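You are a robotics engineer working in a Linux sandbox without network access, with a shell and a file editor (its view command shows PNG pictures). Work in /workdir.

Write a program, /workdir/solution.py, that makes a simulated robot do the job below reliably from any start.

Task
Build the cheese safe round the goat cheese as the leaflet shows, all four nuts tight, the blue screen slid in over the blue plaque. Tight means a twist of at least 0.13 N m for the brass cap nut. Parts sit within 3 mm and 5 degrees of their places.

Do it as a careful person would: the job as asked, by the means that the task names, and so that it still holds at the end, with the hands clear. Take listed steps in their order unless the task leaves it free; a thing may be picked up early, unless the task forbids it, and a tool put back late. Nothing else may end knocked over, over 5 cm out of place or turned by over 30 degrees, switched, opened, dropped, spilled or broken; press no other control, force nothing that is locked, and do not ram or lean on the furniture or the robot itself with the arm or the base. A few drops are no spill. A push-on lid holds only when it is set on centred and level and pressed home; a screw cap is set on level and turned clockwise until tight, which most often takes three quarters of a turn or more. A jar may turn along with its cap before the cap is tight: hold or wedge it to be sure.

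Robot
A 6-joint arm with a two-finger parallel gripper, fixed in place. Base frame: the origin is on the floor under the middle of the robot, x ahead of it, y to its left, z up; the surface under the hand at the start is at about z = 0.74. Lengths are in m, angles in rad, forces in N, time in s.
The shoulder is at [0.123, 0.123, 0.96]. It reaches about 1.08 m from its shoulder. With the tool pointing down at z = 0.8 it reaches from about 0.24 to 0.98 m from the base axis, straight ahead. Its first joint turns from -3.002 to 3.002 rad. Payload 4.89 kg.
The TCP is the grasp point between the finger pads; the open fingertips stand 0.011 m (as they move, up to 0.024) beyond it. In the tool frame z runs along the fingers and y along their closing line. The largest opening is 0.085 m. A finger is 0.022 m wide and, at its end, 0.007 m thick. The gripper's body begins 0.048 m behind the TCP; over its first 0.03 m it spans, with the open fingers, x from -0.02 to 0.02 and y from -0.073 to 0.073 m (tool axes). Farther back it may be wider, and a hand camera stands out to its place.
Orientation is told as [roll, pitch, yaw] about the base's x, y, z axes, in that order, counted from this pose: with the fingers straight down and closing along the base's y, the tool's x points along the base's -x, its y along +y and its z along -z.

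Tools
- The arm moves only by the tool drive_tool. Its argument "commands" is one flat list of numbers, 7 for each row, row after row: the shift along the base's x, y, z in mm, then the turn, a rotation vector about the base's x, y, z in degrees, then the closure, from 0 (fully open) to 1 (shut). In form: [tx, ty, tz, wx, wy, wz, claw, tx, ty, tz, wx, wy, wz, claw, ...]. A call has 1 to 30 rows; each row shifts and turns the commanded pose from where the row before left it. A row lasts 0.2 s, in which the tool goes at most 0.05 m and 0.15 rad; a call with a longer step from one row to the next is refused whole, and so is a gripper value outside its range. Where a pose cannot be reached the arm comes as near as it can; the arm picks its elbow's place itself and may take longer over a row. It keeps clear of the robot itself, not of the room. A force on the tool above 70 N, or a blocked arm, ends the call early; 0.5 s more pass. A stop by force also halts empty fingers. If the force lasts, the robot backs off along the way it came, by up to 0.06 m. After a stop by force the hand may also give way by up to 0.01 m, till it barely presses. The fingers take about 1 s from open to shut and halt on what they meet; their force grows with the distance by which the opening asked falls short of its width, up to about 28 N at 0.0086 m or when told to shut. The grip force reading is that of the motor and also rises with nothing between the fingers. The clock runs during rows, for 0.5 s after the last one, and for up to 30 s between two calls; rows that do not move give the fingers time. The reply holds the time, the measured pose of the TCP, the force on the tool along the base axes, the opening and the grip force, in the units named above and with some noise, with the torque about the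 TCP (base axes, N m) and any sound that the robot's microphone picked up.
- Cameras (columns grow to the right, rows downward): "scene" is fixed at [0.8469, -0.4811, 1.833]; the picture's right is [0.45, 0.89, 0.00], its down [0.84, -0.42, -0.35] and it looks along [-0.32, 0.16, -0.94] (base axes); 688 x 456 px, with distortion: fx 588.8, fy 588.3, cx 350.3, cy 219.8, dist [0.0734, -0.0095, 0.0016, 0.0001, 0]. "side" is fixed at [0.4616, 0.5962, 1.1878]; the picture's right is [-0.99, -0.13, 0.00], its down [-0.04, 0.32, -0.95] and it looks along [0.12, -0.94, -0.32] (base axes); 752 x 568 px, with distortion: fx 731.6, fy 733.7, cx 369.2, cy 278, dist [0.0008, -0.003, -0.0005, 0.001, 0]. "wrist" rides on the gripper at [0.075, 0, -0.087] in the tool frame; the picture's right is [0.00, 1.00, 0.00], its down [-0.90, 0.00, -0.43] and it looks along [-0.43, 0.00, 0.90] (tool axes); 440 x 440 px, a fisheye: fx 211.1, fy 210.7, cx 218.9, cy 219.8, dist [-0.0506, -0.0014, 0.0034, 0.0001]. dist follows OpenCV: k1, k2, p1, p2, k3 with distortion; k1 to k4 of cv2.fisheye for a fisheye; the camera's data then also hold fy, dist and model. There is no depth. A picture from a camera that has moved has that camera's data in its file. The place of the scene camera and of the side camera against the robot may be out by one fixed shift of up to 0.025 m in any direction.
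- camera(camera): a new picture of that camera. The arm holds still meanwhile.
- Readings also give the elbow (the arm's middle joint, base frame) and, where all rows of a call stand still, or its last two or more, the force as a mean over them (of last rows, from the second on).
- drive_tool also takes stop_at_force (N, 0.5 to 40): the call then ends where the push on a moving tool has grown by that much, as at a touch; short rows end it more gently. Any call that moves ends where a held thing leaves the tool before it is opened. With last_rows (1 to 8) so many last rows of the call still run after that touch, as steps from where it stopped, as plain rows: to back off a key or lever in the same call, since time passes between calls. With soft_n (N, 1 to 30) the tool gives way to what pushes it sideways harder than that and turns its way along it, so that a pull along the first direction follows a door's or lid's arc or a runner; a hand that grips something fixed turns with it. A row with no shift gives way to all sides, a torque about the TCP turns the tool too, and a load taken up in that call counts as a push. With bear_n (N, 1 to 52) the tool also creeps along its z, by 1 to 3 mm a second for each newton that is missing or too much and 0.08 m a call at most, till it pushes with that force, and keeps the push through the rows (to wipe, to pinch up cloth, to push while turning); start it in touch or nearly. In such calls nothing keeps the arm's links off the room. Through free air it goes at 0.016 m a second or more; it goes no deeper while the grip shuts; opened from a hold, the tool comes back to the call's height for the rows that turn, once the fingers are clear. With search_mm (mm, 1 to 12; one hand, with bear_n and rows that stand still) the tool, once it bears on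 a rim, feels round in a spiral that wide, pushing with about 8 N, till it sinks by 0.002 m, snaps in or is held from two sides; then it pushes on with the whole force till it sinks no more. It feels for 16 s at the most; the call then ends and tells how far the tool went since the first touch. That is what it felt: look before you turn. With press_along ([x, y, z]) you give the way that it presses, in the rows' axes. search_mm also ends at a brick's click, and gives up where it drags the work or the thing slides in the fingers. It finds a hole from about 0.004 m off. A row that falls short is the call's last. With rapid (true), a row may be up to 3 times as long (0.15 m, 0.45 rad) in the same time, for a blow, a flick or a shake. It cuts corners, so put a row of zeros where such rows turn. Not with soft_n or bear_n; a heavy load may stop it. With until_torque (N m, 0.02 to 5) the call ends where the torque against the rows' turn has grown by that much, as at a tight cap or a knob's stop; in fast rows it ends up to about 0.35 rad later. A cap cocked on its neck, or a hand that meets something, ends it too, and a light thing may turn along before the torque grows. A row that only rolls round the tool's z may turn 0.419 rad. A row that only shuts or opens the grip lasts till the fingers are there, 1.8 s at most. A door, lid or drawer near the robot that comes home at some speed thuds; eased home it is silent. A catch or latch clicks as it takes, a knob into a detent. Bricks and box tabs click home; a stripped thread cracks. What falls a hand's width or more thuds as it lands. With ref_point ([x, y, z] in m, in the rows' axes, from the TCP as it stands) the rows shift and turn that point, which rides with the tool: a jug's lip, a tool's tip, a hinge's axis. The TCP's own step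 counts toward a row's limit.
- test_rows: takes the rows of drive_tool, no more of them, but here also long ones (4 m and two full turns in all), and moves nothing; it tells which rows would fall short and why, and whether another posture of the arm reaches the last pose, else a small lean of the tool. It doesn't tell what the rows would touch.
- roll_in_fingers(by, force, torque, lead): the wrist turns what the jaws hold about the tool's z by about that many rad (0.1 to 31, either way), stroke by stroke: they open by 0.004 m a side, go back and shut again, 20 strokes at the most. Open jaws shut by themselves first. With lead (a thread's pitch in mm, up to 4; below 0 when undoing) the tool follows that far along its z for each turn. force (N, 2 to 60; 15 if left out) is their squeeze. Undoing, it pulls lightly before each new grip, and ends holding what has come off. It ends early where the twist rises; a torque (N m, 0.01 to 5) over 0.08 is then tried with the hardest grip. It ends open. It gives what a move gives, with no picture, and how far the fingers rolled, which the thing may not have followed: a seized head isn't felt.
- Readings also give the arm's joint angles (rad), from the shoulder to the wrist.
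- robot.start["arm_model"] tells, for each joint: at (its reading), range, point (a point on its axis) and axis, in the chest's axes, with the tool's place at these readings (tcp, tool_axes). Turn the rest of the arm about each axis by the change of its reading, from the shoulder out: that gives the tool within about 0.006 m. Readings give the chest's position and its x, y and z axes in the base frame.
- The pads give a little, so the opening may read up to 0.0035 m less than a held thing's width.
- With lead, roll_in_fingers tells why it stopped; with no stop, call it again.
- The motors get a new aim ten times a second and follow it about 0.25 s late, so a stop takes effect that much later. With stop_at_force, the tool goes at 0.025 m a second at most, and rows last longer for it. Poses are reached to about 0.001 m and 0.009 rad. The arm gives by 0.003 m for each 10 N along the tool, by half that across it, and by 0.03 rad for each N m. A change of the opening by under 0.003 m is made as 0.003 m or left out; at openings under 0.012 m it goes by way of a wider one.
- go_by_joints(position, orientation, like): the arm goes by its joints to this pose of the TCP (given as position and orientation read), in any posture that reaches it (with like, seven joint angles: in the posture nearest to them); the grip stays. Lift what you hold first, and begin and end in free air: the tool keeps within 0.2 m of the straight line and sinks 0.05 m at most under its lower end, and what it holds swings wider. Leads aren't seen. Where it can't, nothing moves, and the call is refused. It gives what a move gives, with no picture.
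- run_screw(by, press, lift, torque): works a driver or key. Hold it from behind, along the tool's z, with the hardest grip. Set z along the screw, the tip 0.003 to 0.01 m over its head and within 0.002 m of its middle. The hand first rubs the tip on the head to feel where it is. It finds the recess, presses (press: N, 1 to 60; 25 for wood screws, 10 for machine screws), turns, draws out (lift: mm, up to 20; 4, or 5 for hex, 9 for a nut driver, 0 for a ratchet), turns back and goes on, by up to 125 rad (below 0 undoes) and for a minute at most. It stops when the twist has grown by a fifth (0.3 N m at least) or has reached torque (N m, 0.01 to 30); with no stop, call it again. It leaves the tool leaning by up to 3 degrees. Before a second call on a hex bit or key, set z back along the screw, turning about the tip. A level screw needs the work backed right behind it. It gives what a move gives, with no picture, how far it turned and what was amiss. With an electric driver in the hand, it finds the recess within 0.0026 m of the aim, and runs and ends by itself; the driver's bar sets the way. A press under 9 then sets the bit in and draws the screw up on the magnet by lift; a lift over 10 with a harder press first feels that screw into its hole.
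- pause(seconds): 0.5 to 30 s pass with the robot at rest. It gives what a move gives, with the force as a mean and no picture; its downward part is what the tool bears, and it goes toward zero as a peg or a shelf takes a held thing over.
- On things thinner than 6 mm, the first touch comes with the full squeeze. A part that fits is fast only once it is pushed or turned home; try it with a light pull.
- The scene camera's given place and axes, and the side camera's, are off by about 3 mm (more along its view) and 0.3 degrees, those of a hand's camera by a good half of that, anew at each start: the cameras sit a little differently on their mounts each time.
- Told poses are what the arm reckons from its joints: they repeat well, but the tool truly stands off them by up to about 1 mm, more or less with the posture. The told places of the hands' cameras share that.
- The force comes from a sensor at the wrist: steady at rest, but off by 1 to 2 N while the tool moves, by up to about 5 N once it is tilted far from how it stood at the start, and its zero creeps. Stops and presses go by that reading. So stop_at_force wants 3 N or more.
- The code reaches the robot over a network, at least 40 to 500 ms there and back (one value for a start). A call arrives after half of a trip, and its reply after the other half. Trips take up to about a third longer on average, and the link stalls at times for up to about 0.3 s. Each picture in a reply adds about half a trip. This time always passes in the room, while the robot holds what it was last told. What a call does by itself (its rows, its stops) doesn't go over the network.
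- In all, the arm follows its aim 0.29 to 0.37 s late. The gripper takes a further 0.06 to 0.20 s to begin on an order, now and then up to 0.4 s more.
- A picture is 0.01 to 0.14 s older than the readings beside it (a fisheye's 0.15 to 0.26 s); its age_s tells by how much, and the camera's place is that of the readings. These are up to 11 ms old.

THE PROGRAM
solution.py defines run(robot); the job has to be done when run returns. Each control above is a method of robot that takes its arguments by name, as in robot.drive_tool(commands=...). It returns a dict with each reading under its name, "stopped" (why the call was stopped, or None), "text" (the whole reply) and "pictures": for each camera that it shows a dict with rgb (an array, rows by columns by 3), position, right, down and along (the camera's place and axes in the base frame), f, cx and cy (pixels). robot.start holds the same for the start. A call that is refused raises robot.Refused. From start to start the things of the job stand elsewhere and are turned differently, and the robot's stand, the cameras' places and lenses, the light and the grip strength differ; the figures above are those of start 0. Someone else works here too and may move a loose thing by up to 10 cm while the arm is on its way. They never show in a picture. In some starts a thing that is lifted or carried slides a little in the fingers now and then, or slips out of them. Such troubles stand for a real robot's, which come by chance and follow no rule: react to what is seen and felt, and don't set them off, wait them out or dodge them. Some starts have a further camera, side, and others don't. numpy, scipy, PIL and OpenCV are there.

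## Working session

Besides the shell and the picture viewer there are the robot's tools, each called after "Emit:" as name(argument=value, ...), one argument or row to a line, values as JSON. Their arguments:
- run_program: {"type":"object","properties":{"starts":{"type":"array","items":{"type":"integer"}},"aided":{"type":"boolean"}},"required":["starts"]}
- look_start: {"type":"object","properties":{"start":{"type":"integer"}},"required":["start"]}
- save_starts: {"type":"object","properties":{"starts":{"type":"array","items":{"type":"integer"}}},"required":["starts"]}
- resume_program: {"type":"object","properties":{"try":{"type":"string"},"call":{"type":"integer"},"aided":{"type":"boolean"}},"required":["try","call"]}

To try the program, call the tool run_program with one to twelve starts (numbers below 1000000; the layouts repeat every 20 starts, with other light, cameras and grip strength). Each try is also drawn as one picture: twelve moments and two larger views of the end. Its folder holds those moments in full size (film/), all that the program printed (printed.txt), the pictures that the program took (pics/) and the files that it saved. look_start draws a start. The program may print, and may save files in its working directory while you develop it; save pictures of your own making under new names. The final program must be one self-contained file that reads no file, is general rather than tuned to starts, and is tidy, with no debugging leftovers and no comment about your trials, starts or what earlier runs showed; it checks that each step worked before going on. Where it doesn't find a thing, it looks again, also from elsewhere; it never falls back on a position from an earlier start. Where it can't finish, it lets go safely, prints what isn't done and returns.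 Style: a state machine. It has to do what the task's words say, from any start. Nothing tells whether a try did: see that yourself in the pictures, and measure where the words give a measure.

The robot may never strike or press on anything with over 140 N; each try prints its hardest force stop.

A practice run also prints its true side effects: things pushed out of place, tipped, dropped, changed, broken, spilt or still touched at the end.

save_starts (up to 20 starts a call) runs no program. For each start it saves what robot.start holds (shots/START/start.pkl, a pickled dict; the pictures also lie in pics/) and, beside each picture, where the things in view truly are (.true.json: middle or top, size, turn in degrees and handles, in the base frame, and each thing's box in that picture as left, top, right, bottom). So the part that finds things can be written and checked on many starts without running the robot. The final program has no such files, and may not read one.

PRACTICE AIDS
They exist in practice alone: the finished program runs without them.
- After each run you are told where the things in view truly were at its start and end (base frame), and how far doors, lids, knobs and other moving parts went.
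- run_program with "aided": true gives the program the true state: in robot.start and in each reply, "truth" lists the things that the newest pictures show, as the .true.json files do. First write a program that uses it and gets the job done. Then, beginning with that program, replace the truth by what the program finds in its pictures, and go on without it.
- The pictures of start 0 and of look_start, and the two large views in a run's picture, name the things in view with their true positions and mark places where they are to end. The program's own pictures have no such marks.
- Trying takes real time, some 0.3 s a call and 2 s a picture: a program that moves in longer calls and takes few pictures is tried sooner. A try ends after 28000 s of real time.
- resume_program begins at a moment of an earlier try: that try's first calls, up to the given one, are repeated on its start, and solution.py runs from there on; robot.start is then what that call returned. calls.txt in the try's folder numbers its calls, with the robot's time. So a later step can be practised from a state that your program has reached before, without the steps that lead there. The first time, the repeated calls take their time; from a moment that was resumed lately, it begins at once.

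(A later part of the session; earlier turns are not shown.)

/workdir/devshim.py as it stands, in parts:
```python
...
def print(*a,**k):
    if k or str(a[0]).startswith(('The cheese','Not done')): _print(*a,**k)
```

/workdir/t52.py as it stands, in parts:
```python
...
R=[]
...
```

Emit:
run_program(
  starts=[5002,5003,5004,5005,5006,5007,5008,5009,5010,5011,5012,5013],
)

```text
start 5002: the program ran to its end; ended at 1574 s after 413 calls; force stops 0; side effects: none; picture: runs/063_start5002/film.png
truly, at the start (base frame, m): cheese safe base middle [0.448, -0.315, 0.817], turned -38.0 degrees; grooved post middle [0.647, -0.507, 0.802], turned 162.0 degrees; grooved post middle [0.619, -0.213, 0.802], turned 159.0 degrees; grooved post middle [0.671, -0.444, 0.802], turned 56.0 degrees; grooved post middle [0.516, -0.159, 0.802], turned 50.0 degrees; fly screen middle [0.696, -0.154, 0.805], turned -31.0 degrees; fly screen middle [0.716, -0.121, 0.805], turned -31.0 degrees; fly screen middle [0.735, -0.088, 0.805], turned -31.0 degrees; blue sliding screen middle [0.755, -0.056, 0.824], turned -31.0 degrees; slotted roof board middle [0.258, -0.547, 0.758], turned -120.0 degrees; dry goat cheese middle [0.134, -0.705, 0.756], turned 38.0 degrees; brass cap nut middle [0.397, -0.733, 0.751], turned -51.0 degrees; brass cap nut middle [0.5, -0.529, 0.751], turned -57.0 degrees; brass cap nut middle [0.083, -0.634, 0.751], turned -117.0 degrees; brass cap nut middle [0.512, -0.64, 0.751], turned 55.0 degrees; screen holder middle [0.726, -0.105, 0.756], turned -121.0 degrees
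truly, at the end (base frame, m): cheese safe base middle [0.448, -0.311, 0.817], turned -37.0 degrees; grooved post middle [0.432, -0.199, 0.816], turned -127.0 degrees; grooved post middle [0.56, -0.295, 0.816], turned 143.0 degrees; grooved post middle [0.336, -0.326, 0.816], turned -37.0 degrees; grooved post middle [0.463, -0.422, 0.816], turned 53.0 degrees; fly screen middle [0.496, -0.247, 0.818], turned -37.0 degrees; fly screen middle [0.384, -0.262, 0.818], turned -127.0 degrees; fly screen middle [0.512, -0.358, 0.818], turned -127.0 degrees; blue sliding screen middle [0.4, -0.374, 0.837], turned -37.0 degrees; slotted roof board middle [0.448, -0.311, 0.896], turned -37.0 degrees; dry goat cheese middle [0.447, -0.311, 0.774], turned 76.0 degrees; brass cap nut middle [0.336, -0.326, 0.898], turned -101.0 degrees; brass cap nut middle [0.463, -0.423, 0.898], turned -110.0 degrees; brass cap nut middle [0.56, -0.295, 0.898], turned -49.0 degrees; brass cap nut middle [0.432, -0.199, 0.898], turned 95.0 degrees
blue screen: stopped in row 7: the held thing left the tool; the commanded pose is now the measured one
The cheese safe is built.

start 5003: the program ran to its end; ended at 1543 s after 425 calls; force stops 0; side effects: none; picture: runs/063_start5003/film.png
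truly, at the start (base frame, m): cheese safe base middle [0.481, -0.004, 0.817], turned -93.0 degrees; grooved post middle [0.673, -0.045, 0.802], turned 141.0 degrees; grooved post middle [0.555, 0.239, 0.802], turned -99.0 degrees; grooved post middle [0.522, 0.172, 0.802], turned -6.0 degrees; grooved post middle [0.696, 0.371, 0.802], turned -70.0 degrees; fly screen middle [0.457, 0.301, 0.805], turned 2.0 degrees; fly screen middle [0.456, 0.339, 0.805], turned 2.0 degrees; fly screen middle [0.455, 0.377, 0.805], turned 2.0 degrees; blue sliding screen middle [0.454, 0.415, 0.824], turned 2.0 degrees; slotted roof board middle [0.406, -0.256, 0.758], turned -179.0 degrees; dry goat cheese middle [0.482, -0.462, 0.756], turned -138.0 degrees; brass cap nut middle [0.613, -0.364, 0.751], turned 114.0 degrees; brass cap nut middle [0.631, -0.095, 0.751], turned -140.0 degrees; brass cap nut middle [0.597, -0.235, 0.751], turned -81.0 degrees; brass cap nut middle [0.671, -0.518, 0.751], turned 127.0 degrees
truly, at the end (base frame, m): cheese safe base middle [0.48, -0.004, 0.817], turned -94.0 degrees; grooved post middle [0.554, -0.089, 0.816], turned 86.0 degrees; grooved post middle [0.566, 0.071, 0.816], turned 176.0 degrees; grooved post middle [0.394, -0.078, 0.816], turned -5.0 degrees; grooved post middle [0.406, 0.082, 0.816], turned -94.0 degrees; fly screen middle [0.486, 0.076, 0.818], turned -4.0 degrees; fly screen middle [0.474, -0.084, 0.818], turned -4.0 degrees; fly screen middle [0.56, -0.009, 0.818], turned -94.0 degrees; blue sliding screen middle [0.4, 0.002, 0.837], turned -94.0 degrees; slotted roof board middle [0.481, -0.005, 0.896], turned -94.0 degrees; dry goat cheese middle [0.479, -0.003, 0.774], turned -97.0 degrees; brass cap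 nut middle [0.394, -0.077, 0.898], turned 32.0 degrees; brass cap nut middle [0.554, -0.089, 0.898], turned -57.0 degrees; brass cap nut middle [0.565, 0.07, 0.898], turned -69.0 degrees; brass cap nut middle [0.406, 0.082, 0.898], turned -118.0 degrees; leaflet middle [0.837, 0.007, 0.873], turned -98.0 degrees
The cheese safe is built.

start 5004: the program ran to its end; ended at 1574 s after 428 calls; force stops 0; side effects: none; picture: runs/063_start5004/film.png
truly, at the start (base frame, m): cheese safe base middle [0.428, -0.361, 0.817], turned 47.0 degrees; grooved post middle [0.533, -0.243, 0.802], turned -144.0 degrees; grooved post middle [0.867, -0.093, 0.802], turned 104.0 degrees; grooved post middle [0.71, -0.386, 0.802], turned -96.0 degrees; grooved post middle [0.549, -0.501, 0.802], turned -4.0 degrees; fly screen middle [0.598, -0.168, 0.805], turned -36.0 degrees; fly screen middle [0.62, -0.137, 0.805], turned -36.0 degrees; fly screen middle [0.642, -0.106, 0.805], turned -36.0 degrees; blue sliding screen middle [0.665, -0.075, 0.824], turned -36.0 degrees; slotted roof board middle [0.201, -0.518, 0.758], turned -137.0 degrees; dry goat cheese middle [0.272, -0.695, 0.756], turned -97.0 degrees; brass cap nut middle [0.389, -0.535, 0.751], turned 19.0 degrees; brass cap nut middle [0.479, -0.525, 0.751], turned -46.0 degrees; brass cap nut middle [0.489, -0.601, 0.751], turned 146.0 degrees; brass cap nut middle [0.098, -0.755, 0.751], turned 131.0 degrees
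truly, at the end (base frame, m): cheese safe base middle [0.427, -0.362, 0.817], turned 47.0 degrees; grooved post middle [0.422, -0.248, 0.816], turned -133.0 degrees; grooved post middle [0.432, -0.474, 0.816], turned 47.0 degrees; grooved post middle [0.314, -0.366, 0.816], turned -43.0 degrees; grooved post middle [0.54, -0.357, 0.816], turned 138.0 degrees; fly screen middle [0.48, -0.303, 0.818], turned -43.0 degrees; fly screen middle [0.373, -0.42, 0.818], turned -43.0 degrees; fly screen middle [0.369, -0.307, 0.818], turned -133.0 degrees; blue sliding screen middle [0.486, -0.416, 0.837], turned -133.0 degrees; slotted roof board middle [0.427, -0.362, 0.896], turned 47.0 degrees; dry goat cheese middle [0.428, -0.36, 0.774], turned -65.0 degrees; brass cap nut middle [0.54, -0.357, 0.898], turned -99.0 degrees; brass cap nut middle [0.432, -0.475, 0.898], turned 103.0 degrees; brass cap nut middle [0.422, -0.249, 0.898], turned -154.0 degrees; brass cap nut middle [0.314, -0.366, 0.898], turned 67.0 degrees; leaflet middle [0.596, -0.691, 0.873], turned -133.0 degrees
The cheese safe is built.

start 5005: the program ran to its end; ended at 1483 s after 386 calls; force stops 0; side effects: none; picture: runs/063_start5005/film.png
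truly, at the start (base frame, m): cheese safe base middle [0.507, -0.387, 0.817], turned 131.0 degrees; grooved post middle [0.631, -0.29, 0.802], turned 116.0 degrees; grooved post middle [0.669, -0.499, 0.802], turned -132.0 degrees; grooved post middle [0.883, -0.216, 0.802], turned 47.0 degrees; grooved post middle [0.708, -0.295, 0.802], turned 80.0 degrees; fly screen middle [0.698, -0.16, 0.805], turned -21.0 degrees; fly screen middle [0.711, -0.124, 0.805], turned -21.0 degrees; fly screen middle [0.725, -0.089, 0.805], turned -21.0 degrees; blue sliding screen middle [0.738, -0.053, 0.824], turned -21.0 degrees; slotted roof board middle [0.352, -0.585, 0.758], turned -134.0 degrees; dry goat cheese middle [0.122, -0.713, 0.756], turned 175.0 degrees; brass cap nut middle [0.344, -0.301, 0.751], turned -90.0 degrees; brass cap nut middle [0.556, -0.605, 0.751], turned 113.0 degrees; brass cap nut middle [0.212, -0.524, 0.751], turned -26.0 degrees; brass cap nut middle [0.463, -0.667, 0.751], turned -50.0 degrees
truly, at the end (base frame, m): cheese safe base middle [0.508, -0.389, 0.817], turned 130.0 degrees; grooved post middle [0.498, -0.502, 0.816], turned 40.0 degrees; grooved post middle [0.518, -0.276, 0.816], turned -141.0 degrees; grooved post middle [0.396, -0.379, 0.816], turned -50.0 degrees; grooved post middle [0.621, -0.398, 0.816], turned 132.0 degrees; fly screen middle [0.447, -0.44, 0.818], turned -50.0 degrees; fly screen middle [0.456, -0.327, 0.818], turned -140.0 degrees; fly screen middle [0.559, -0.45, 0.818], turned -140.0 degrees; blue sliding screen middle [0.569, -0.337, 0.837], turned -50.0 degrees; slotted roof board middle [0.508, -0.389, 0.896], turned 130.0 degrees; dry goat cheese middle [0.508, -0.389, 0.774], turned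 -145.0 degrees; brass cap nut middle [0.498, -0.501, 0.898], turned -116.0 degrees; brass cap nut middle [0.395, -0.379, 0.898], turned -65.0 degrees; brass cap nut middle [0.621, -0.398, 0.898], turned 2.0 degrees; brass cap nut middle [0.518, -0.276, 0.898], turned 55.0 degrees; leaflet middle [0.769, -0.591, 0.873], turned -134.0 degrees
The cheese safe is built.

start 5006: the program ran to its end; ended at 1719 s after 522 calls; force stops 0; side effects: none; picture: runs/063_start5006/film.png
truly, at the start (base frame, m): cheese safe base middle [0.337, -0.4, 0.817], turned -62.0 degrees; grooved post middle [0.402, -0.223, 0.802], turned 26.0 degrees; grooved post middle [0.644, -0.331, 0.802], turned -149.0 degrees; grooved post middle [0.492, -0.303, 0.802], turned 73.0 degrees; grooved post middle [0.617, -0.403, 0.802], turned -124.0 degrees; fly screen middle [0.568, -0.238, 0.805], turned -46.0 degrees; fly screen middle [0.595, -0.212, 0.805], turned -46.0 degrees; fly screen middle [0.622, -0.185, 0.805], turned -46.0 degrees; blue sliding screen middle [0.65, -0.159, 0.824], turned -46.0 degrees; slotted roof board middle [0.173, -0.625, 0.758], turned 137.0 degrees; dry goat cheese middle [0.289, -0.896, 0.756], turned 160.0 degrees; brass cap nut middle [0.472, -0.614, 0.751], turned -65.0 degrees; brass cap nut middle [0.565, -0.482, 0.751], turned 140.0 degrees; brass cap nut middle [0.364, -0.678, 0.751], turned 145.0 degrees; brass cap nut middle [0.043, -0.733, 0.751], turned -27.0 degrees; screen holder middle [0.609, -0.198, 0.756], turned -136.0 degrees
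truly, at the end (base frame, m): cheese safe base middle [0.337, -0.396, 0.817], turned -62.0 degrees; grooved post middle [0.228, -0.361, 0.816], turned -63.0 degrees; grooved post middle [0.444, -0.429, 0.816], turned 117.0 degrees; grooved post middle [0.303, -0.503, 0.816], turned 28.0 degrees; grooved post middle [0.371, -0.287, 0.816], turned -153.0 degrees; fly screen middle [0.408, -0.358, 0.818], turned -63.0 degrees; fly screen middle [0.3, -0.324, 0.818], turned -153.0 degrees; fly screen middle [0.372, -0.466, 0.818], turned -152.0 degrees; blue sliding screen middle [0.266, -0.431, 0.837], turned -63.0 degrees; slotted roof board middle [0.337, -0.395, 0.896], turned -63.0 degrees; dry goat cheese middle [0.337, -0.396, 0.774], turned 171.0 degrees; brass cap nut middle [0.229, -0.362, 0.898], turned -167.0 degrees; brass cap nut middle [0.303, -0.504, 0.898], turned 133.0 degrees; brass cap nut middle [0.37, -0.287, 0.898], turned 13.0 degrees; brass cap nut middle [0.445, -0.429, 0.898], turned -118.0 degrees
nut: stopped in row 8: the held thing left the tool; the commanded pose is now the measured one
nut: it is not as it seemed
nut: it has to be gripped anew
nut: stopped in row 7: the held thing left the tool; the commanded pose is now the measured one
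nut: it has to be gripped anew
nut: it has to be gripped anew
nut: stopped in row 6: the held thing left the tool; the commanded pose is now the measured one
nut: stopped in row 7: the held thing left the tool; the commanded pose is now the measured one
nut: it is not as it seemed
nut: it has to be gripped anew
The cheese safe is built.

start 5007: the program ran to its end; ended at 1451 s after 412 calls; force stops 0; side effects: none; picture: runs/063_start5007/film.png
truly, at the start (base frame, m): cheese safe base middle [0.492, -0.486, 0.817], turned -133.0 degrees; grooved post middle [0.791, -0.462, 0.802], turned 154.0 degrees; grooved post middle [0.608, -0.3, 0.802], turned -72.0 degrees; grooved post middle [0.618, -0.62, 0.802], turned 125.0 degrees; grooved post middle [0.662, -0.376, 0.802], turned 70.0 degrees; fly screen middle [0.706, -0.211, 0.805], turned -66.0 degrees; fly screen middle [0.74, -0.196, 0.805], turned -66.0 degrees; fly screen middle [0.775, -0.18, 0.805], turned -66.0 degrees; blue sliding screen middle [0.81, -0.165, 0.824], turned -66.0 degrees; slotted roof board middle [0.287, -0.676, 0.758], turned -141.0 degrees; dry goat cheese middle [0.158, -0.831, 0.756], turned 121.0 degrees; brass cap nut middle [0.644, -0.58, 0.751], turned -121.0 degrees; brass cap nut middle [0.57, -0.657, 0.751], turned 98.0 degrees; brass cap nut middle [0.398, -0.785, 0.751], turned 44.0 degrees; brass cap nut middle [0.503, -0.714, 0.751], turned 31.0 degrees
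truly, at the end (base frame, m): cheese safe base middle [0.491, -0.482, 0.817], turned -132.0 degrees; grooved post middle [0.604, -0.475, 0.816], turned 138.0 degrees; grooved post middle [0.379, -0.488, 0.816], turned -42.0 degrees; grooved post middle [0.486, -0.368, 0.816], turned -132.0 degrees; grooved post middle [0.498, -0.594, 0.816], turned 48.0 degrees; fly screen middle [0.545, -0.421, 0.818], turned -42.0 degrees; fly screen middle [0.439, -0.541, 0.818], turned -42.0 degrees; fly screen middle [0.551, -0.534, 0.818], turned -132.0 degrees; blue sliding screen middle [0.431, -0.428, 0.837], turned -132.0 degrees; slotted roof board middle [0.491, -0.481, 0.896], turned -132.0 degrees; dry goat cheese middle [0.492, -0.483, 0.774], turned 154.0 degrees; brass cap nut middle [0.497, -0.595, 0.898], turned -1.0 degrees; brass cap nut middle [0.604, -0.476, 0.898], turned -97.0 degrees; brass cap nut middle [0.485, -0.369, 0.898], turned 136.0 degrees; brass cap nut middle [0.378, -0.487, 0.898], turned -57.0 degrees; leaflet middle [0.73, -0.744, 0.873], turned -129.0 degrees
roof: it has moved
The cheese safe is built.

start 5008: the program ran to its end; ended at 1452 s after 402 calls; force stops 0; side effects: none; picture: runs/063_start5008/film.png
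truly, at the start (base frame, m): cheese safe base middle [0.432, 0.106, 0.817], turned -97.0 degrees; grooved post middle [0.362, -0.064, 0.802], turned 83.0 degrees; grooved post middle [0.611, 0.184, 0.802], turned 41.0 degrees; grooved post middle [0.641, 0.039, 0.802], turned -51.0 degrees; grooved post middle [0.456, 0.493, 0.802], turned -129.0 degrees; fly screen middle [0.547, 0.301, 0.805], turned -11.0 degrees; fly screen middle [0.554, 0.339, 0.805], turned -11.0 degrees; fly screen middle [0.561, 0.376, 0.805], turned -11.0 degrees; blue sliding screen middle [0.568, 0.413, 0.824], turned -11.0 degrees; slotted roof board middle [0.424, -0.264, 0.758], turned -84.0 degrees; dry goat cheese middle [0.383, -0.469, 0.756], turned 46.0 degrees; brass cap nut middle [0.643, -0.443, 0.751], turned -124.0 degrees; brass cap nut middle [0.508, -0.07, 0.751], turned -10.0 degrees; brass cap nut middle [0.563, -0.258, 0.751], turned 91.0 degrees; brass cap nut middle [0.608, -0.282, 0.751], turned 149.0 degrees; screen holder middle [0.558, 0.357, 0.756], turned -101.0 degrees
truly, at the end (base frame, m): cheese safe base middle [0.431, 0.108, 0.817], turned -98.0 degrees; grooved post middle [0.499, 0.017, 0.816], turned 82.0 degrees; grooved post middle [0.34, 0.039, 0.816], turned -8.0 degrees; grooved post middle [0.363, 0.198, 0.816], turned -98.0 degrees; grooved post middle [0.522, 0.176, 0.816], turned 172.0 degrees; fly screen middle [0.42, 0.029, 0.818], turned -8.0 degrees; fly screen middle [0.441, 0.187, 0.818], turned -8.0 degrees; fly screen middle [0.51, 0.096, 0.818], turned 82.0 degrees; blue sliding screen middle [0.351, 0.12, 0.837], turned 82.0 degrees; slotted roof board middle [0.432, 0.108, 0.896], turned -98.0 degrees; brass cap nut middle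 [0.34, 0.04, 0.898], turned -129.0 degrees; brass cap nut middle [0.521, 0.176, 0.898], turned -155.0 degrees; brass cap nut middle [0.499, 0.017, 0.898], turned 102.0 degrees; brass cap nut middle [0.363, 0.198, 0.898], turned -103.0 degrees; screen holder middle [0.558, 0.357, 0.756], turned -101.0 degrees
cheese: it is not where it was
The cheese safe is built.

start 5009: the program ran to its end; ended at 1748 s after 418 calls; force stops 0; side effects: none; picture: runs/063_start5009/film.png
truly, at the start (base frame, m): cheese safe base middle [0.511, -0.375, 0.817], turned -147.0 degrees; grooved post middle [0.615, -0.5, 0.802], turned 15.0 degrees; grooved post middle [0.873, -0.243, 0.802], turned 149.0 degrees; grooved post middle [0.791, -0.326, 0.802], turned 5.0 degrees; grooved post middle [0.577, -0.156, 0.802], turned -151.0 degrees; fly screen middle [0.724, -0.115, 0.805], turned -23.0 degrees; fly screen middle [0.738, -0.08, 0.805], turned -23.0 degrees; fly screen middle [0.753, -0.045, 0.805], turned -23.0 degrees; blue sliding screen middle [0.768, -0.01, 0.824], turned -23.0 degrees; slotted roof board middle [0.326, -0.553, 0.758], turned -130.0 degrees; dry goat cheese middle [0.079, -0.676, 0.756], turned 75.0 degrees; brass cap nut middle [0.668, -0.473, 0.751], turned -103.0 degrees; brass cap nut middle [0.294, -0.752, 0.751], turned -170.0 degrees; brass cap nut middle [0.465, -0.734, 0.751], turned 98.0 degrees; brass cap nut middle [0.154, -0.609, 0.751], turned -30.0 degrees
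truly, at the end (base frame, m): cheese safe base middle [0.511, -0.373, 0.817], turned -147.0 degrees; grooved post middle [0.487, -0.483, 0.816], turned 33.0 degrees; grooved post middle [0.622, -0.397, 0.816], turned 122.0 degrees; grooved post middle [0.401, -0.348, 0.816], turned -57.0 degrees; grooved post middle [0.535, -0.262, 0.816], turned -148.0 degrees; fly screen middle [0.444, -0.416, 0.818], turned -57.0 degrees; fly screen middle [0.579, -0.33, 0.818], turned -58.0 degrees; fly screen middle [0.554, -0.44, 0.818], turned 32.0 degrees; blue sliding screen middle [0.468, -0.305, 0.837], turned 33.0 degrees; slotted roof board middle [0.512, -0.373, 0.896], turned -147.0 degrees; dry goat cheese middle [0.511, -0.371, 0.774], turned 122.0 degrees; brass cap nut middle [0.536, -0.262, 0.898], turned 135.0 degrees; brass cap nut middle [0.622, -0.397, 0.898], turned -149.0 degrees; brass cap nut middle [0.401, -0.348, 0.898], turned 26.0 degrees; brass cap nut middle [0.487, -0.483, 0.898], turned -6.0 degrees; leaflet middle [0.781, -0.611, 0.873], turned -145.0 degrees
post: stopped in row 7: the held thing left the tool; the commanded pose is now the measured one
roof: it has moved
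The cheese safe is built.

start 5010: the program ran to its end; ended at 1535 s after 398 calls; force stops 0; side effects: none; picture: runs/063_start5010/film.png
truly, at the start (base frame, m): cheese safe base middle [0.423, 0.179, 0.817], turned 83.0 degrees; grooved post middle [0.423, 0.476, 0.802], turned 125.0 degrees; grooved post middle [0.519, 0.417, 0.802], turned -81.0 degrees; grooved post middle [0.606, 0.142, 0.802], turned 151.0 degrees; grooved post middle [0.351, 0.381, 0.802], turned -3.0 degrees; fly screen middle [0.601, 0.481, 0.805], turned -6.0 degrees; fly screen middle [0.605, 0.519, 0.805], turned -6.0 degrees; fly screen middle [0.609, 0.557, 0.805], turned -6.0 degrees; blue sliding screen middle [0.613, 0.594, 0.824], turned -6.0 degrees; slotted roof board middle [0.417, -0.07, 0.758], turned -82.0 degrees; dry goat cheese middle [0.39, -0.323, 0.756], turned -139.0 degrees; brass cap nut middle [0.621, 0.016, 0.751], turned 42.0 degrees; brass cap nut middle [0.747, -0.217, 0.751], turned -132.0 degrees; brass cap nut middle [0.549, -0.311, 0.751], turned 31.0 degrees; brass cap nut middle [0.578, 0.082, 0.751], turned -39.0 degrees; leaflet middle [0.817, 0.072, 0.873], turned -101.0 degrees
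truly, at the end (base frame, m): cheese safe base middle [0.419, 0.178, 0.817], turned 82.0 degrees; grooved post middle [0.487, 0.087, 0.816], turned 82.0 degrees; grooved post middle [0.51, 0.245, 0.816], turned 172.0 degrees; grooved post middle [0.352, 0.268, 0.816], turned -97.0 degrees; grooved post middle [0.329, 0.11, 0.816], turned -8.0 degrees; fly screen middle [0.408, 0.098, 0.818], turned -8.0 degrees; fly screen middle [0.431, 0.257, 0.818], turned -8.0 degrees; fly screen middle [0.341, 0.189, 0.818], turned 82.0 degrees; blue sliding screen middle [0.499, 0.166, 0.837], turned 82.0 degrees; slotted roof board middle [0.42, 0.177, 0.896], turned 82.0 degrees; dry goat cheese middle [0.419, 0.177, 0.774], turned -73.0 degrees; brass cap nut middle [0.487, 0.087, 0.898], turned 36.0 degrees; brass cap nut middle [0.329, 0.11, 0.898], turned 143.0 degrees; brass cap nut middle [0.352, 0.268, 0.898], turned 130.0 degrees; brass cap nut middle [0.51, 0.245, 0.898], turned 100.0 degrees
The cheese safe is built.

start 5011: the program ran to its end; ended at 1636 s after 413 calls; force stops 0; side effects: none; picture: runs/063_start5011/film.png
truly, at the start (base frame, m): cheese safe base middle [0.522, -0.341, 0.817], turned -147.0 degrees; grooved post middle [0.86, -0.039, 0.802], turned 25.0 degrees; grooved post middle [0.807, 0.028, 0.802], turned -44.0 degrees; grooved post middle [0.614, -0.158, 0.802], turned -26.0 degrees; grooved post middle [0.755, -0.204, 0.802], turned -150.0 degrees; fly screen middle [0.671, -0.108, 0.805], turned -46.0 degrees; fly screen middle [0.698, -0.081, 0.805], turned -46.0 degrees; fly screen middle [0.726, -0.055, 0.805], turned -46.0 degrees; blue sliding screen middle [0.753, -0.029, 0.824], turned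 -46.0 degrees; slotted roof board middle [0.324, -0.614, 0.758], turned -138.0 degrees; dry goat cheese middle [0.14, -0.708, 0.756], turned 107.0 degrees; brass cap nut middle [0.546, -0.61, 0.751], turned 134.0 degrees; brass cap nut middle [0.569, -0.555, 0.751], turned -49.0 degrees; brass cap nut middle [0.472, -0.536, 0.751], turned 60.0 degrees; brass cap nut middle [0.189, -0.497, 0.751], turned 65.0 degrees
truly, at the end (base frame, m): cheese safe base middle [0.521, -0.341, 0.817], turned -147.0 degrees; grooved post middle [0.498, -0.451, 0.816], turned 33.0 degrees; grooved post middle [0.632, -0.364, 0.816], turned 123.0 degrees; grooved post middle [0.41, -0.317, 0.816], turned -57.0 degrees; grooved post middle [0.544, -0.23, 0.816], turned -147.0 degrees; fly screen middle [0.454, -0.385, 0.818], turned -57.0 degrees; fly screen middle [0.588, -0.297, 0.818], turned -57.0 degrees; fly screen middle [0.565, -0.408, 0.818], turned 33.0 degrees; blue sliding screen middle [0.478, -0.274, 0.837], turned 33.0 degrees; slotted roof board middle [0.522, -0.341, 0.896], turned -147.0 degrees; dry goat cheese middle [0.522, -0.34, 0.774], turned 141.0 degrees; brass cap nut middle [0.411, -0.317, 0.898], turned 22.0 degrees; brass cap nut middle [0.545, -0.23, 0.898], turned -10.0 degrees; brass cap nut middle [0.632, -0.364, 0.898], turned 66.0 degrees; brass cap nut middle [0.498, -0.451, 0.898], turned 86.0 degrees; screen holder middle [0.712, -0.068, 0.756], turned -136.0 degrees
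post: stopped in row 5: the held thing left the tool; the commanded pose is now the measured one
post: it is not home
The cheese safe is built.

start 5012: the program ran to its end; ended at 1555 s after 416 calls; force stops 0; side effects: none; picture: runs/063_start5012/film.png
truly, at the start (base frame, m): cheese safe base middle [0.412, -0.505, 0.817], turned 133.0 degrees; grooved post middle [0.329, -0.321, 0.802], turned -74.0 degrees; grooved post middle [0.449, -0.262, 0.802], turned -52.0 degrees; grooved post middle [0.243, -0.387, 0.802], turned 10.0 degrees; grooved post middle [0.638, -0.413, 0.802], turned -165.0 degrees; fly screen middle [0.575, -0.193, 0.805], turned -56.0 degrees; fly screen middle [0.607, -0.172, 0.805], turned -56.0 degrees; fly screen middle [0.638, -0.15, 0.805], turned -56.0 degrees; blue sliding screen middle [0.67, -0.129, 0.824], turned -56.0 degrees; slotted roof board middle [0.173, -0.616, 0.758], turned 46.0 degrees; dry goat cheese middle [0.017, -0.732, 0.756], turned 20.0 degrees; brass cap nut middle [0.521, -0.369, 0.751], turned 82.0 degrees; brass cap nut middle [0.148, -0.809, 0.751], turned -174.0 degrees; brass cap nut middle [0.024, -0.569, 0.751], turned 3.0 degrees; brass cap nut middle [0.086, -0.851, 0.751], turned 61.0 degrees; screen holder middle [0.622, -0.161, 0.756], turned -146.0 degrees
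truly, at the end (base frame, m): cheese safe base middle [0.409, -0.503, 0.817], turned 133.0 degrees; grooved post middle [0.522, -0.509, 0.816], turned 133.0 degrees; grooved post middle [0.296, -0.499, 0.816], turned -48.0 degrees; grooved post middle [0.405, -0.617, 0.816], turned 43.0 degrees; grooved post middle [0.414, -0.39, 0.816], turned -136.0 degrees; fly screen middle [0.351, -0.558, 0.818], turned -48.0 degrees; fly screen middle [0.355, -0.445, 0.818], turned -138.0 degrees; fly screen middle [0.463, -0.563, 0.818], turned -137.0 degrees; blue sliding screen middle [0.469, -0.45, 0.837], turned -48.0 degrees; slotted roof board middle [0.41, -0.504, 0.896], turned 133.0 degrees; dry goat cheese middle [0.409, -0.503, 0.774], turned 63.0 degrees; brass cap nut middle [0.522, -0.508, 0.898], turned 155.0 degrees; brass cap nut middle [0.296, -0.499, 0.898], turned 126.0 degrees; brass cap nut middle [0.405, -0.617, 0.898], turned 18.0 degrees; brass cap nut middle [0.414, -0.39, 0.898], turned 173.0 degrees; leaflet middle [0.543, -0.787, 0.873], turned -129.0 degrees
The cheese safe is built.

start 5013: the program ran to its end; ended at 1612 s after 390 calls; force stops 0; side effects: none; picture: runs/063_start5013/film.png
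truly, at the start (base frame, m): cheese safe base middle [0.403, -0.348, 0.817], turned -38.0 degrees; grooved post middle [0.634, -0.33, 0.802], turned -53.0 degrees; grooved post middle [0.715, -0.318, 0.802], turned -23.0 degrees; grooved post middle [0.541, -0.42, 0.802], turned 43.0 degrees; grooved post middle [0.611, -0.412, 0.802], turned -87.0 degrees; fly screen middle [0.677, -0.102, 0.805], turned -72.0 degrees; fly screen middle [0.713, -0.09, 0.805], turned -72.0 degrees; fly screen middle [0.749, -0.078, 0.805], turned -72.0 degrees; blue sliding screen middle [0.786, -0.066, 0.824], turned -72.0 degrees; slotted roof board middle [0.199, -0.557, 0.758], turned -133.0 degrees; dry goat cheese middle [0.118, -0.73, 0.756], turned 148.0 degrees; brass cap nut middle [0.409, -0.578, 0.751], turned -74.0 degrees; brass cap nut middle [0.598, -0.469, 0.751], turned 24.0 degrees; brass cap nut middle [0.447, -0.674, 0.751], turned 17.0 degrees; brass cap nut middle [0.26, -0.73, 0.751], turned -76.0 degrees; leaflet middle [0.637, -0.696, 0.873], turned -132.0 degrees
truly, at the end (base frame, m): cheese safe base middle [0.4, -0.346, 0.817], turned -39.0 degrees; grooved post middle [0.389, -0.233, 0.816], turned -128.0 degrees; grooved post middle [0.287, -0.357, 0.816], turned -39.0 degrees; grooved post middle [0.513, -0.335, 0.816], turned 141.0 degrees; grooved post middle [0.411, -0.458, 0.816], turned 50.0 degrees; fly screen middle [0.451, -0.284, 0.818], turned -39.0 degrees; fly screen middle [0.339, -0.295, 0.818], turned -129.0 degrees; fly screen middle [0.461, -0.397, 0.818], turned -129.0 degrees; blue sliding screen middle [0.349, -0.407, 0.837], turned -39.0 degrees; slotted roof board middle [0.4, -0.346, 0.896], turned -39.0 degrees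; dry goat cheese middle [0.401, -0.345, 0.774], turned -176.0 degrees; brass cap nut middle [0.513, -0.334, 0.898], turned -59.0 degrees; brass cap nut middle [0.412, -0.458, 0.898], turned -10.0 degrees; brass cap nut middle [0.389, -0.233, 0.898], turned 136.0 degrees; brass cap nut middle [0.288, -0.357, 0.898], turned -120.0 degrees
The cheese safe is built.
```

```bash
cd /workdir; ls runs/063_start5008 runs/063_start5008/film; cat > chk.py <<'E'
import numpy as np,re,sys
def check(name,txt):
    T=[(m[0].strip(),np.array(eval(m[1]))*1000,float(m[2])) for m in re.findall(r'([a-z ]+) (\[[^\]]*\]) (-?[\d.]+)',txt)]
    b=[t for t in T if t[0]=='base'][0]; a=np.radians(b[2]); R=np.array([[np.cos(a),np.sin(a)],[-np.sin(a),np.cos(a)]])
    print(name,[(t[0],(R@(t[1]-b[1])[:2]).round(1).tolist()) for t in T if t is not b])
for l in sys.stdin: check(*l.split(' ',1))
E
python3 chk.py <<'E'
5002 base [0.448,-0.311] -37 blue [0.4,-0.374] 0 cheese [0.447,-0.311] 0 roof [0.448,-0.311] 0
5003 base [0.48,-0.004] -94 blue [0.4,0.002] 0 cheese [0.479,-0.003] 0 roof [0.481,-0.005] 0
5004 base [0.427,-0.362] 47 blue [0.486,-0.416] 0 cheese [0.428,-0.36] 0 roof [0.427,-0.362] 0
5005 base [0.508,-0.389] 130 blue [0.569,-0.337] 0 cheese [0.508,-0.389] 0 roof [0.508,-0.389] 0
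5006 base [0.337,-0.396] -62 blue [0.266,-0.431] 0 cheese [0.337,-0.396] 0 roof [0.337,-0.395] 0
5007 base [0.491,-0.482] -132 blue [0.431,-0.428] 0 cheese [0.492,-0.483] 0 roof [0.491,-0.481] 0
5008 base [0.431,0.108] -98 blue [0.351,0.12] 0 roof [0.432,0.108] 0
5009 base [0.511,-0.373] -147 blue [0.468,-0.305] 0 cheese [0.511,-0.371] 0 roof [0.512,-0.373] 0
5010 base [0.419,0.178] 82 blue [0.499,0.166] 0 cheese [0.419,0.177] 0 roof [0.42,0.177] 0
5011 base [0.521,-0.341] -147 blue [0.478,-0.274] 0 cheese [0.522,-0.34] 0 roof [0.522,-0.341] 0
5012 base [0.409,-0.503] 133 blue [0.469,-0.45] 0 cheese [0.409,-0.503] 0 roof [0.41,-0.504] 0
5013 base [0.4,-0.346] -39 blue [0.349,-0.407] 0 cheese [0.401,-0.345] 0 roof [0.4,-0.346] 0
E
```

```text
runs/063_start5008:
calls.txt
film
film.png
pics
printed.txt
solution.py

runs/063_start5008/film:
00_0s.png
01_50s.png
02_89s.png
03_132s.png
04_201s.png
05_284s.png
06_356s.png
07_492s.png
08_746s.png
09_1002s.png
10_1225s.png
11_1452s.png
5002 [('blue', [-0.4, -79.2]), ('cheese', [-0.8, -0.6]), ('roof', [0.0, 0.0])]
5003 [('blue', [-0.4, -80.2]), ('cheese', [-0.9, -1.1]), ('roof', [0.9, 1.1])]
5004 [('blue', [0.7, -80.0]), ('cheese', [2.1, 0.6]), ('roof', [0.0, 0.0])]
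5005 [('blue', [0.6, -80.2]), ('cheese', [0.0, 0.0]), ('roof', [0.0, 0.0])]
5006 [('blue', [-2.4, -79.1]), ('cheese', [0.0, 0.0]), ('roof', [-0.9, 0.5])]
5007 [('blue', [0.0, -80.7]), ('cheese', [0.1, 1.4]), ('roof', [-0.7, -0.7])]
5008 [('blue', [-0.7, -80.9]), ('roof', [-0.1, 1.0])]
5009 [('blue', [-1.0, -80.4]), ('cheese', [-1.1, -1.7]), ('roof', [-0.8, 0.5])]
5010 [('blue', [-0.7, -80.9]), ('cheese', [-1.0, -0.1]), ('roof', [-0.9, -1.1])]
5011 [('blue', [-0.4, -79.6]), ('cheese', [-1.4, -0.3]), ('roof', [-0.8, 0.5])]
5012 [('blue', [-2.2, -80.0]), ('cheese', [0.0, 0.0]), ('roof', [-1.4, -0.0])]
5013 [('blue', [-1.2, -79.5]), ('cheese', [0.1, 1.4]), ('roof', [0.0, 0.0])]
```

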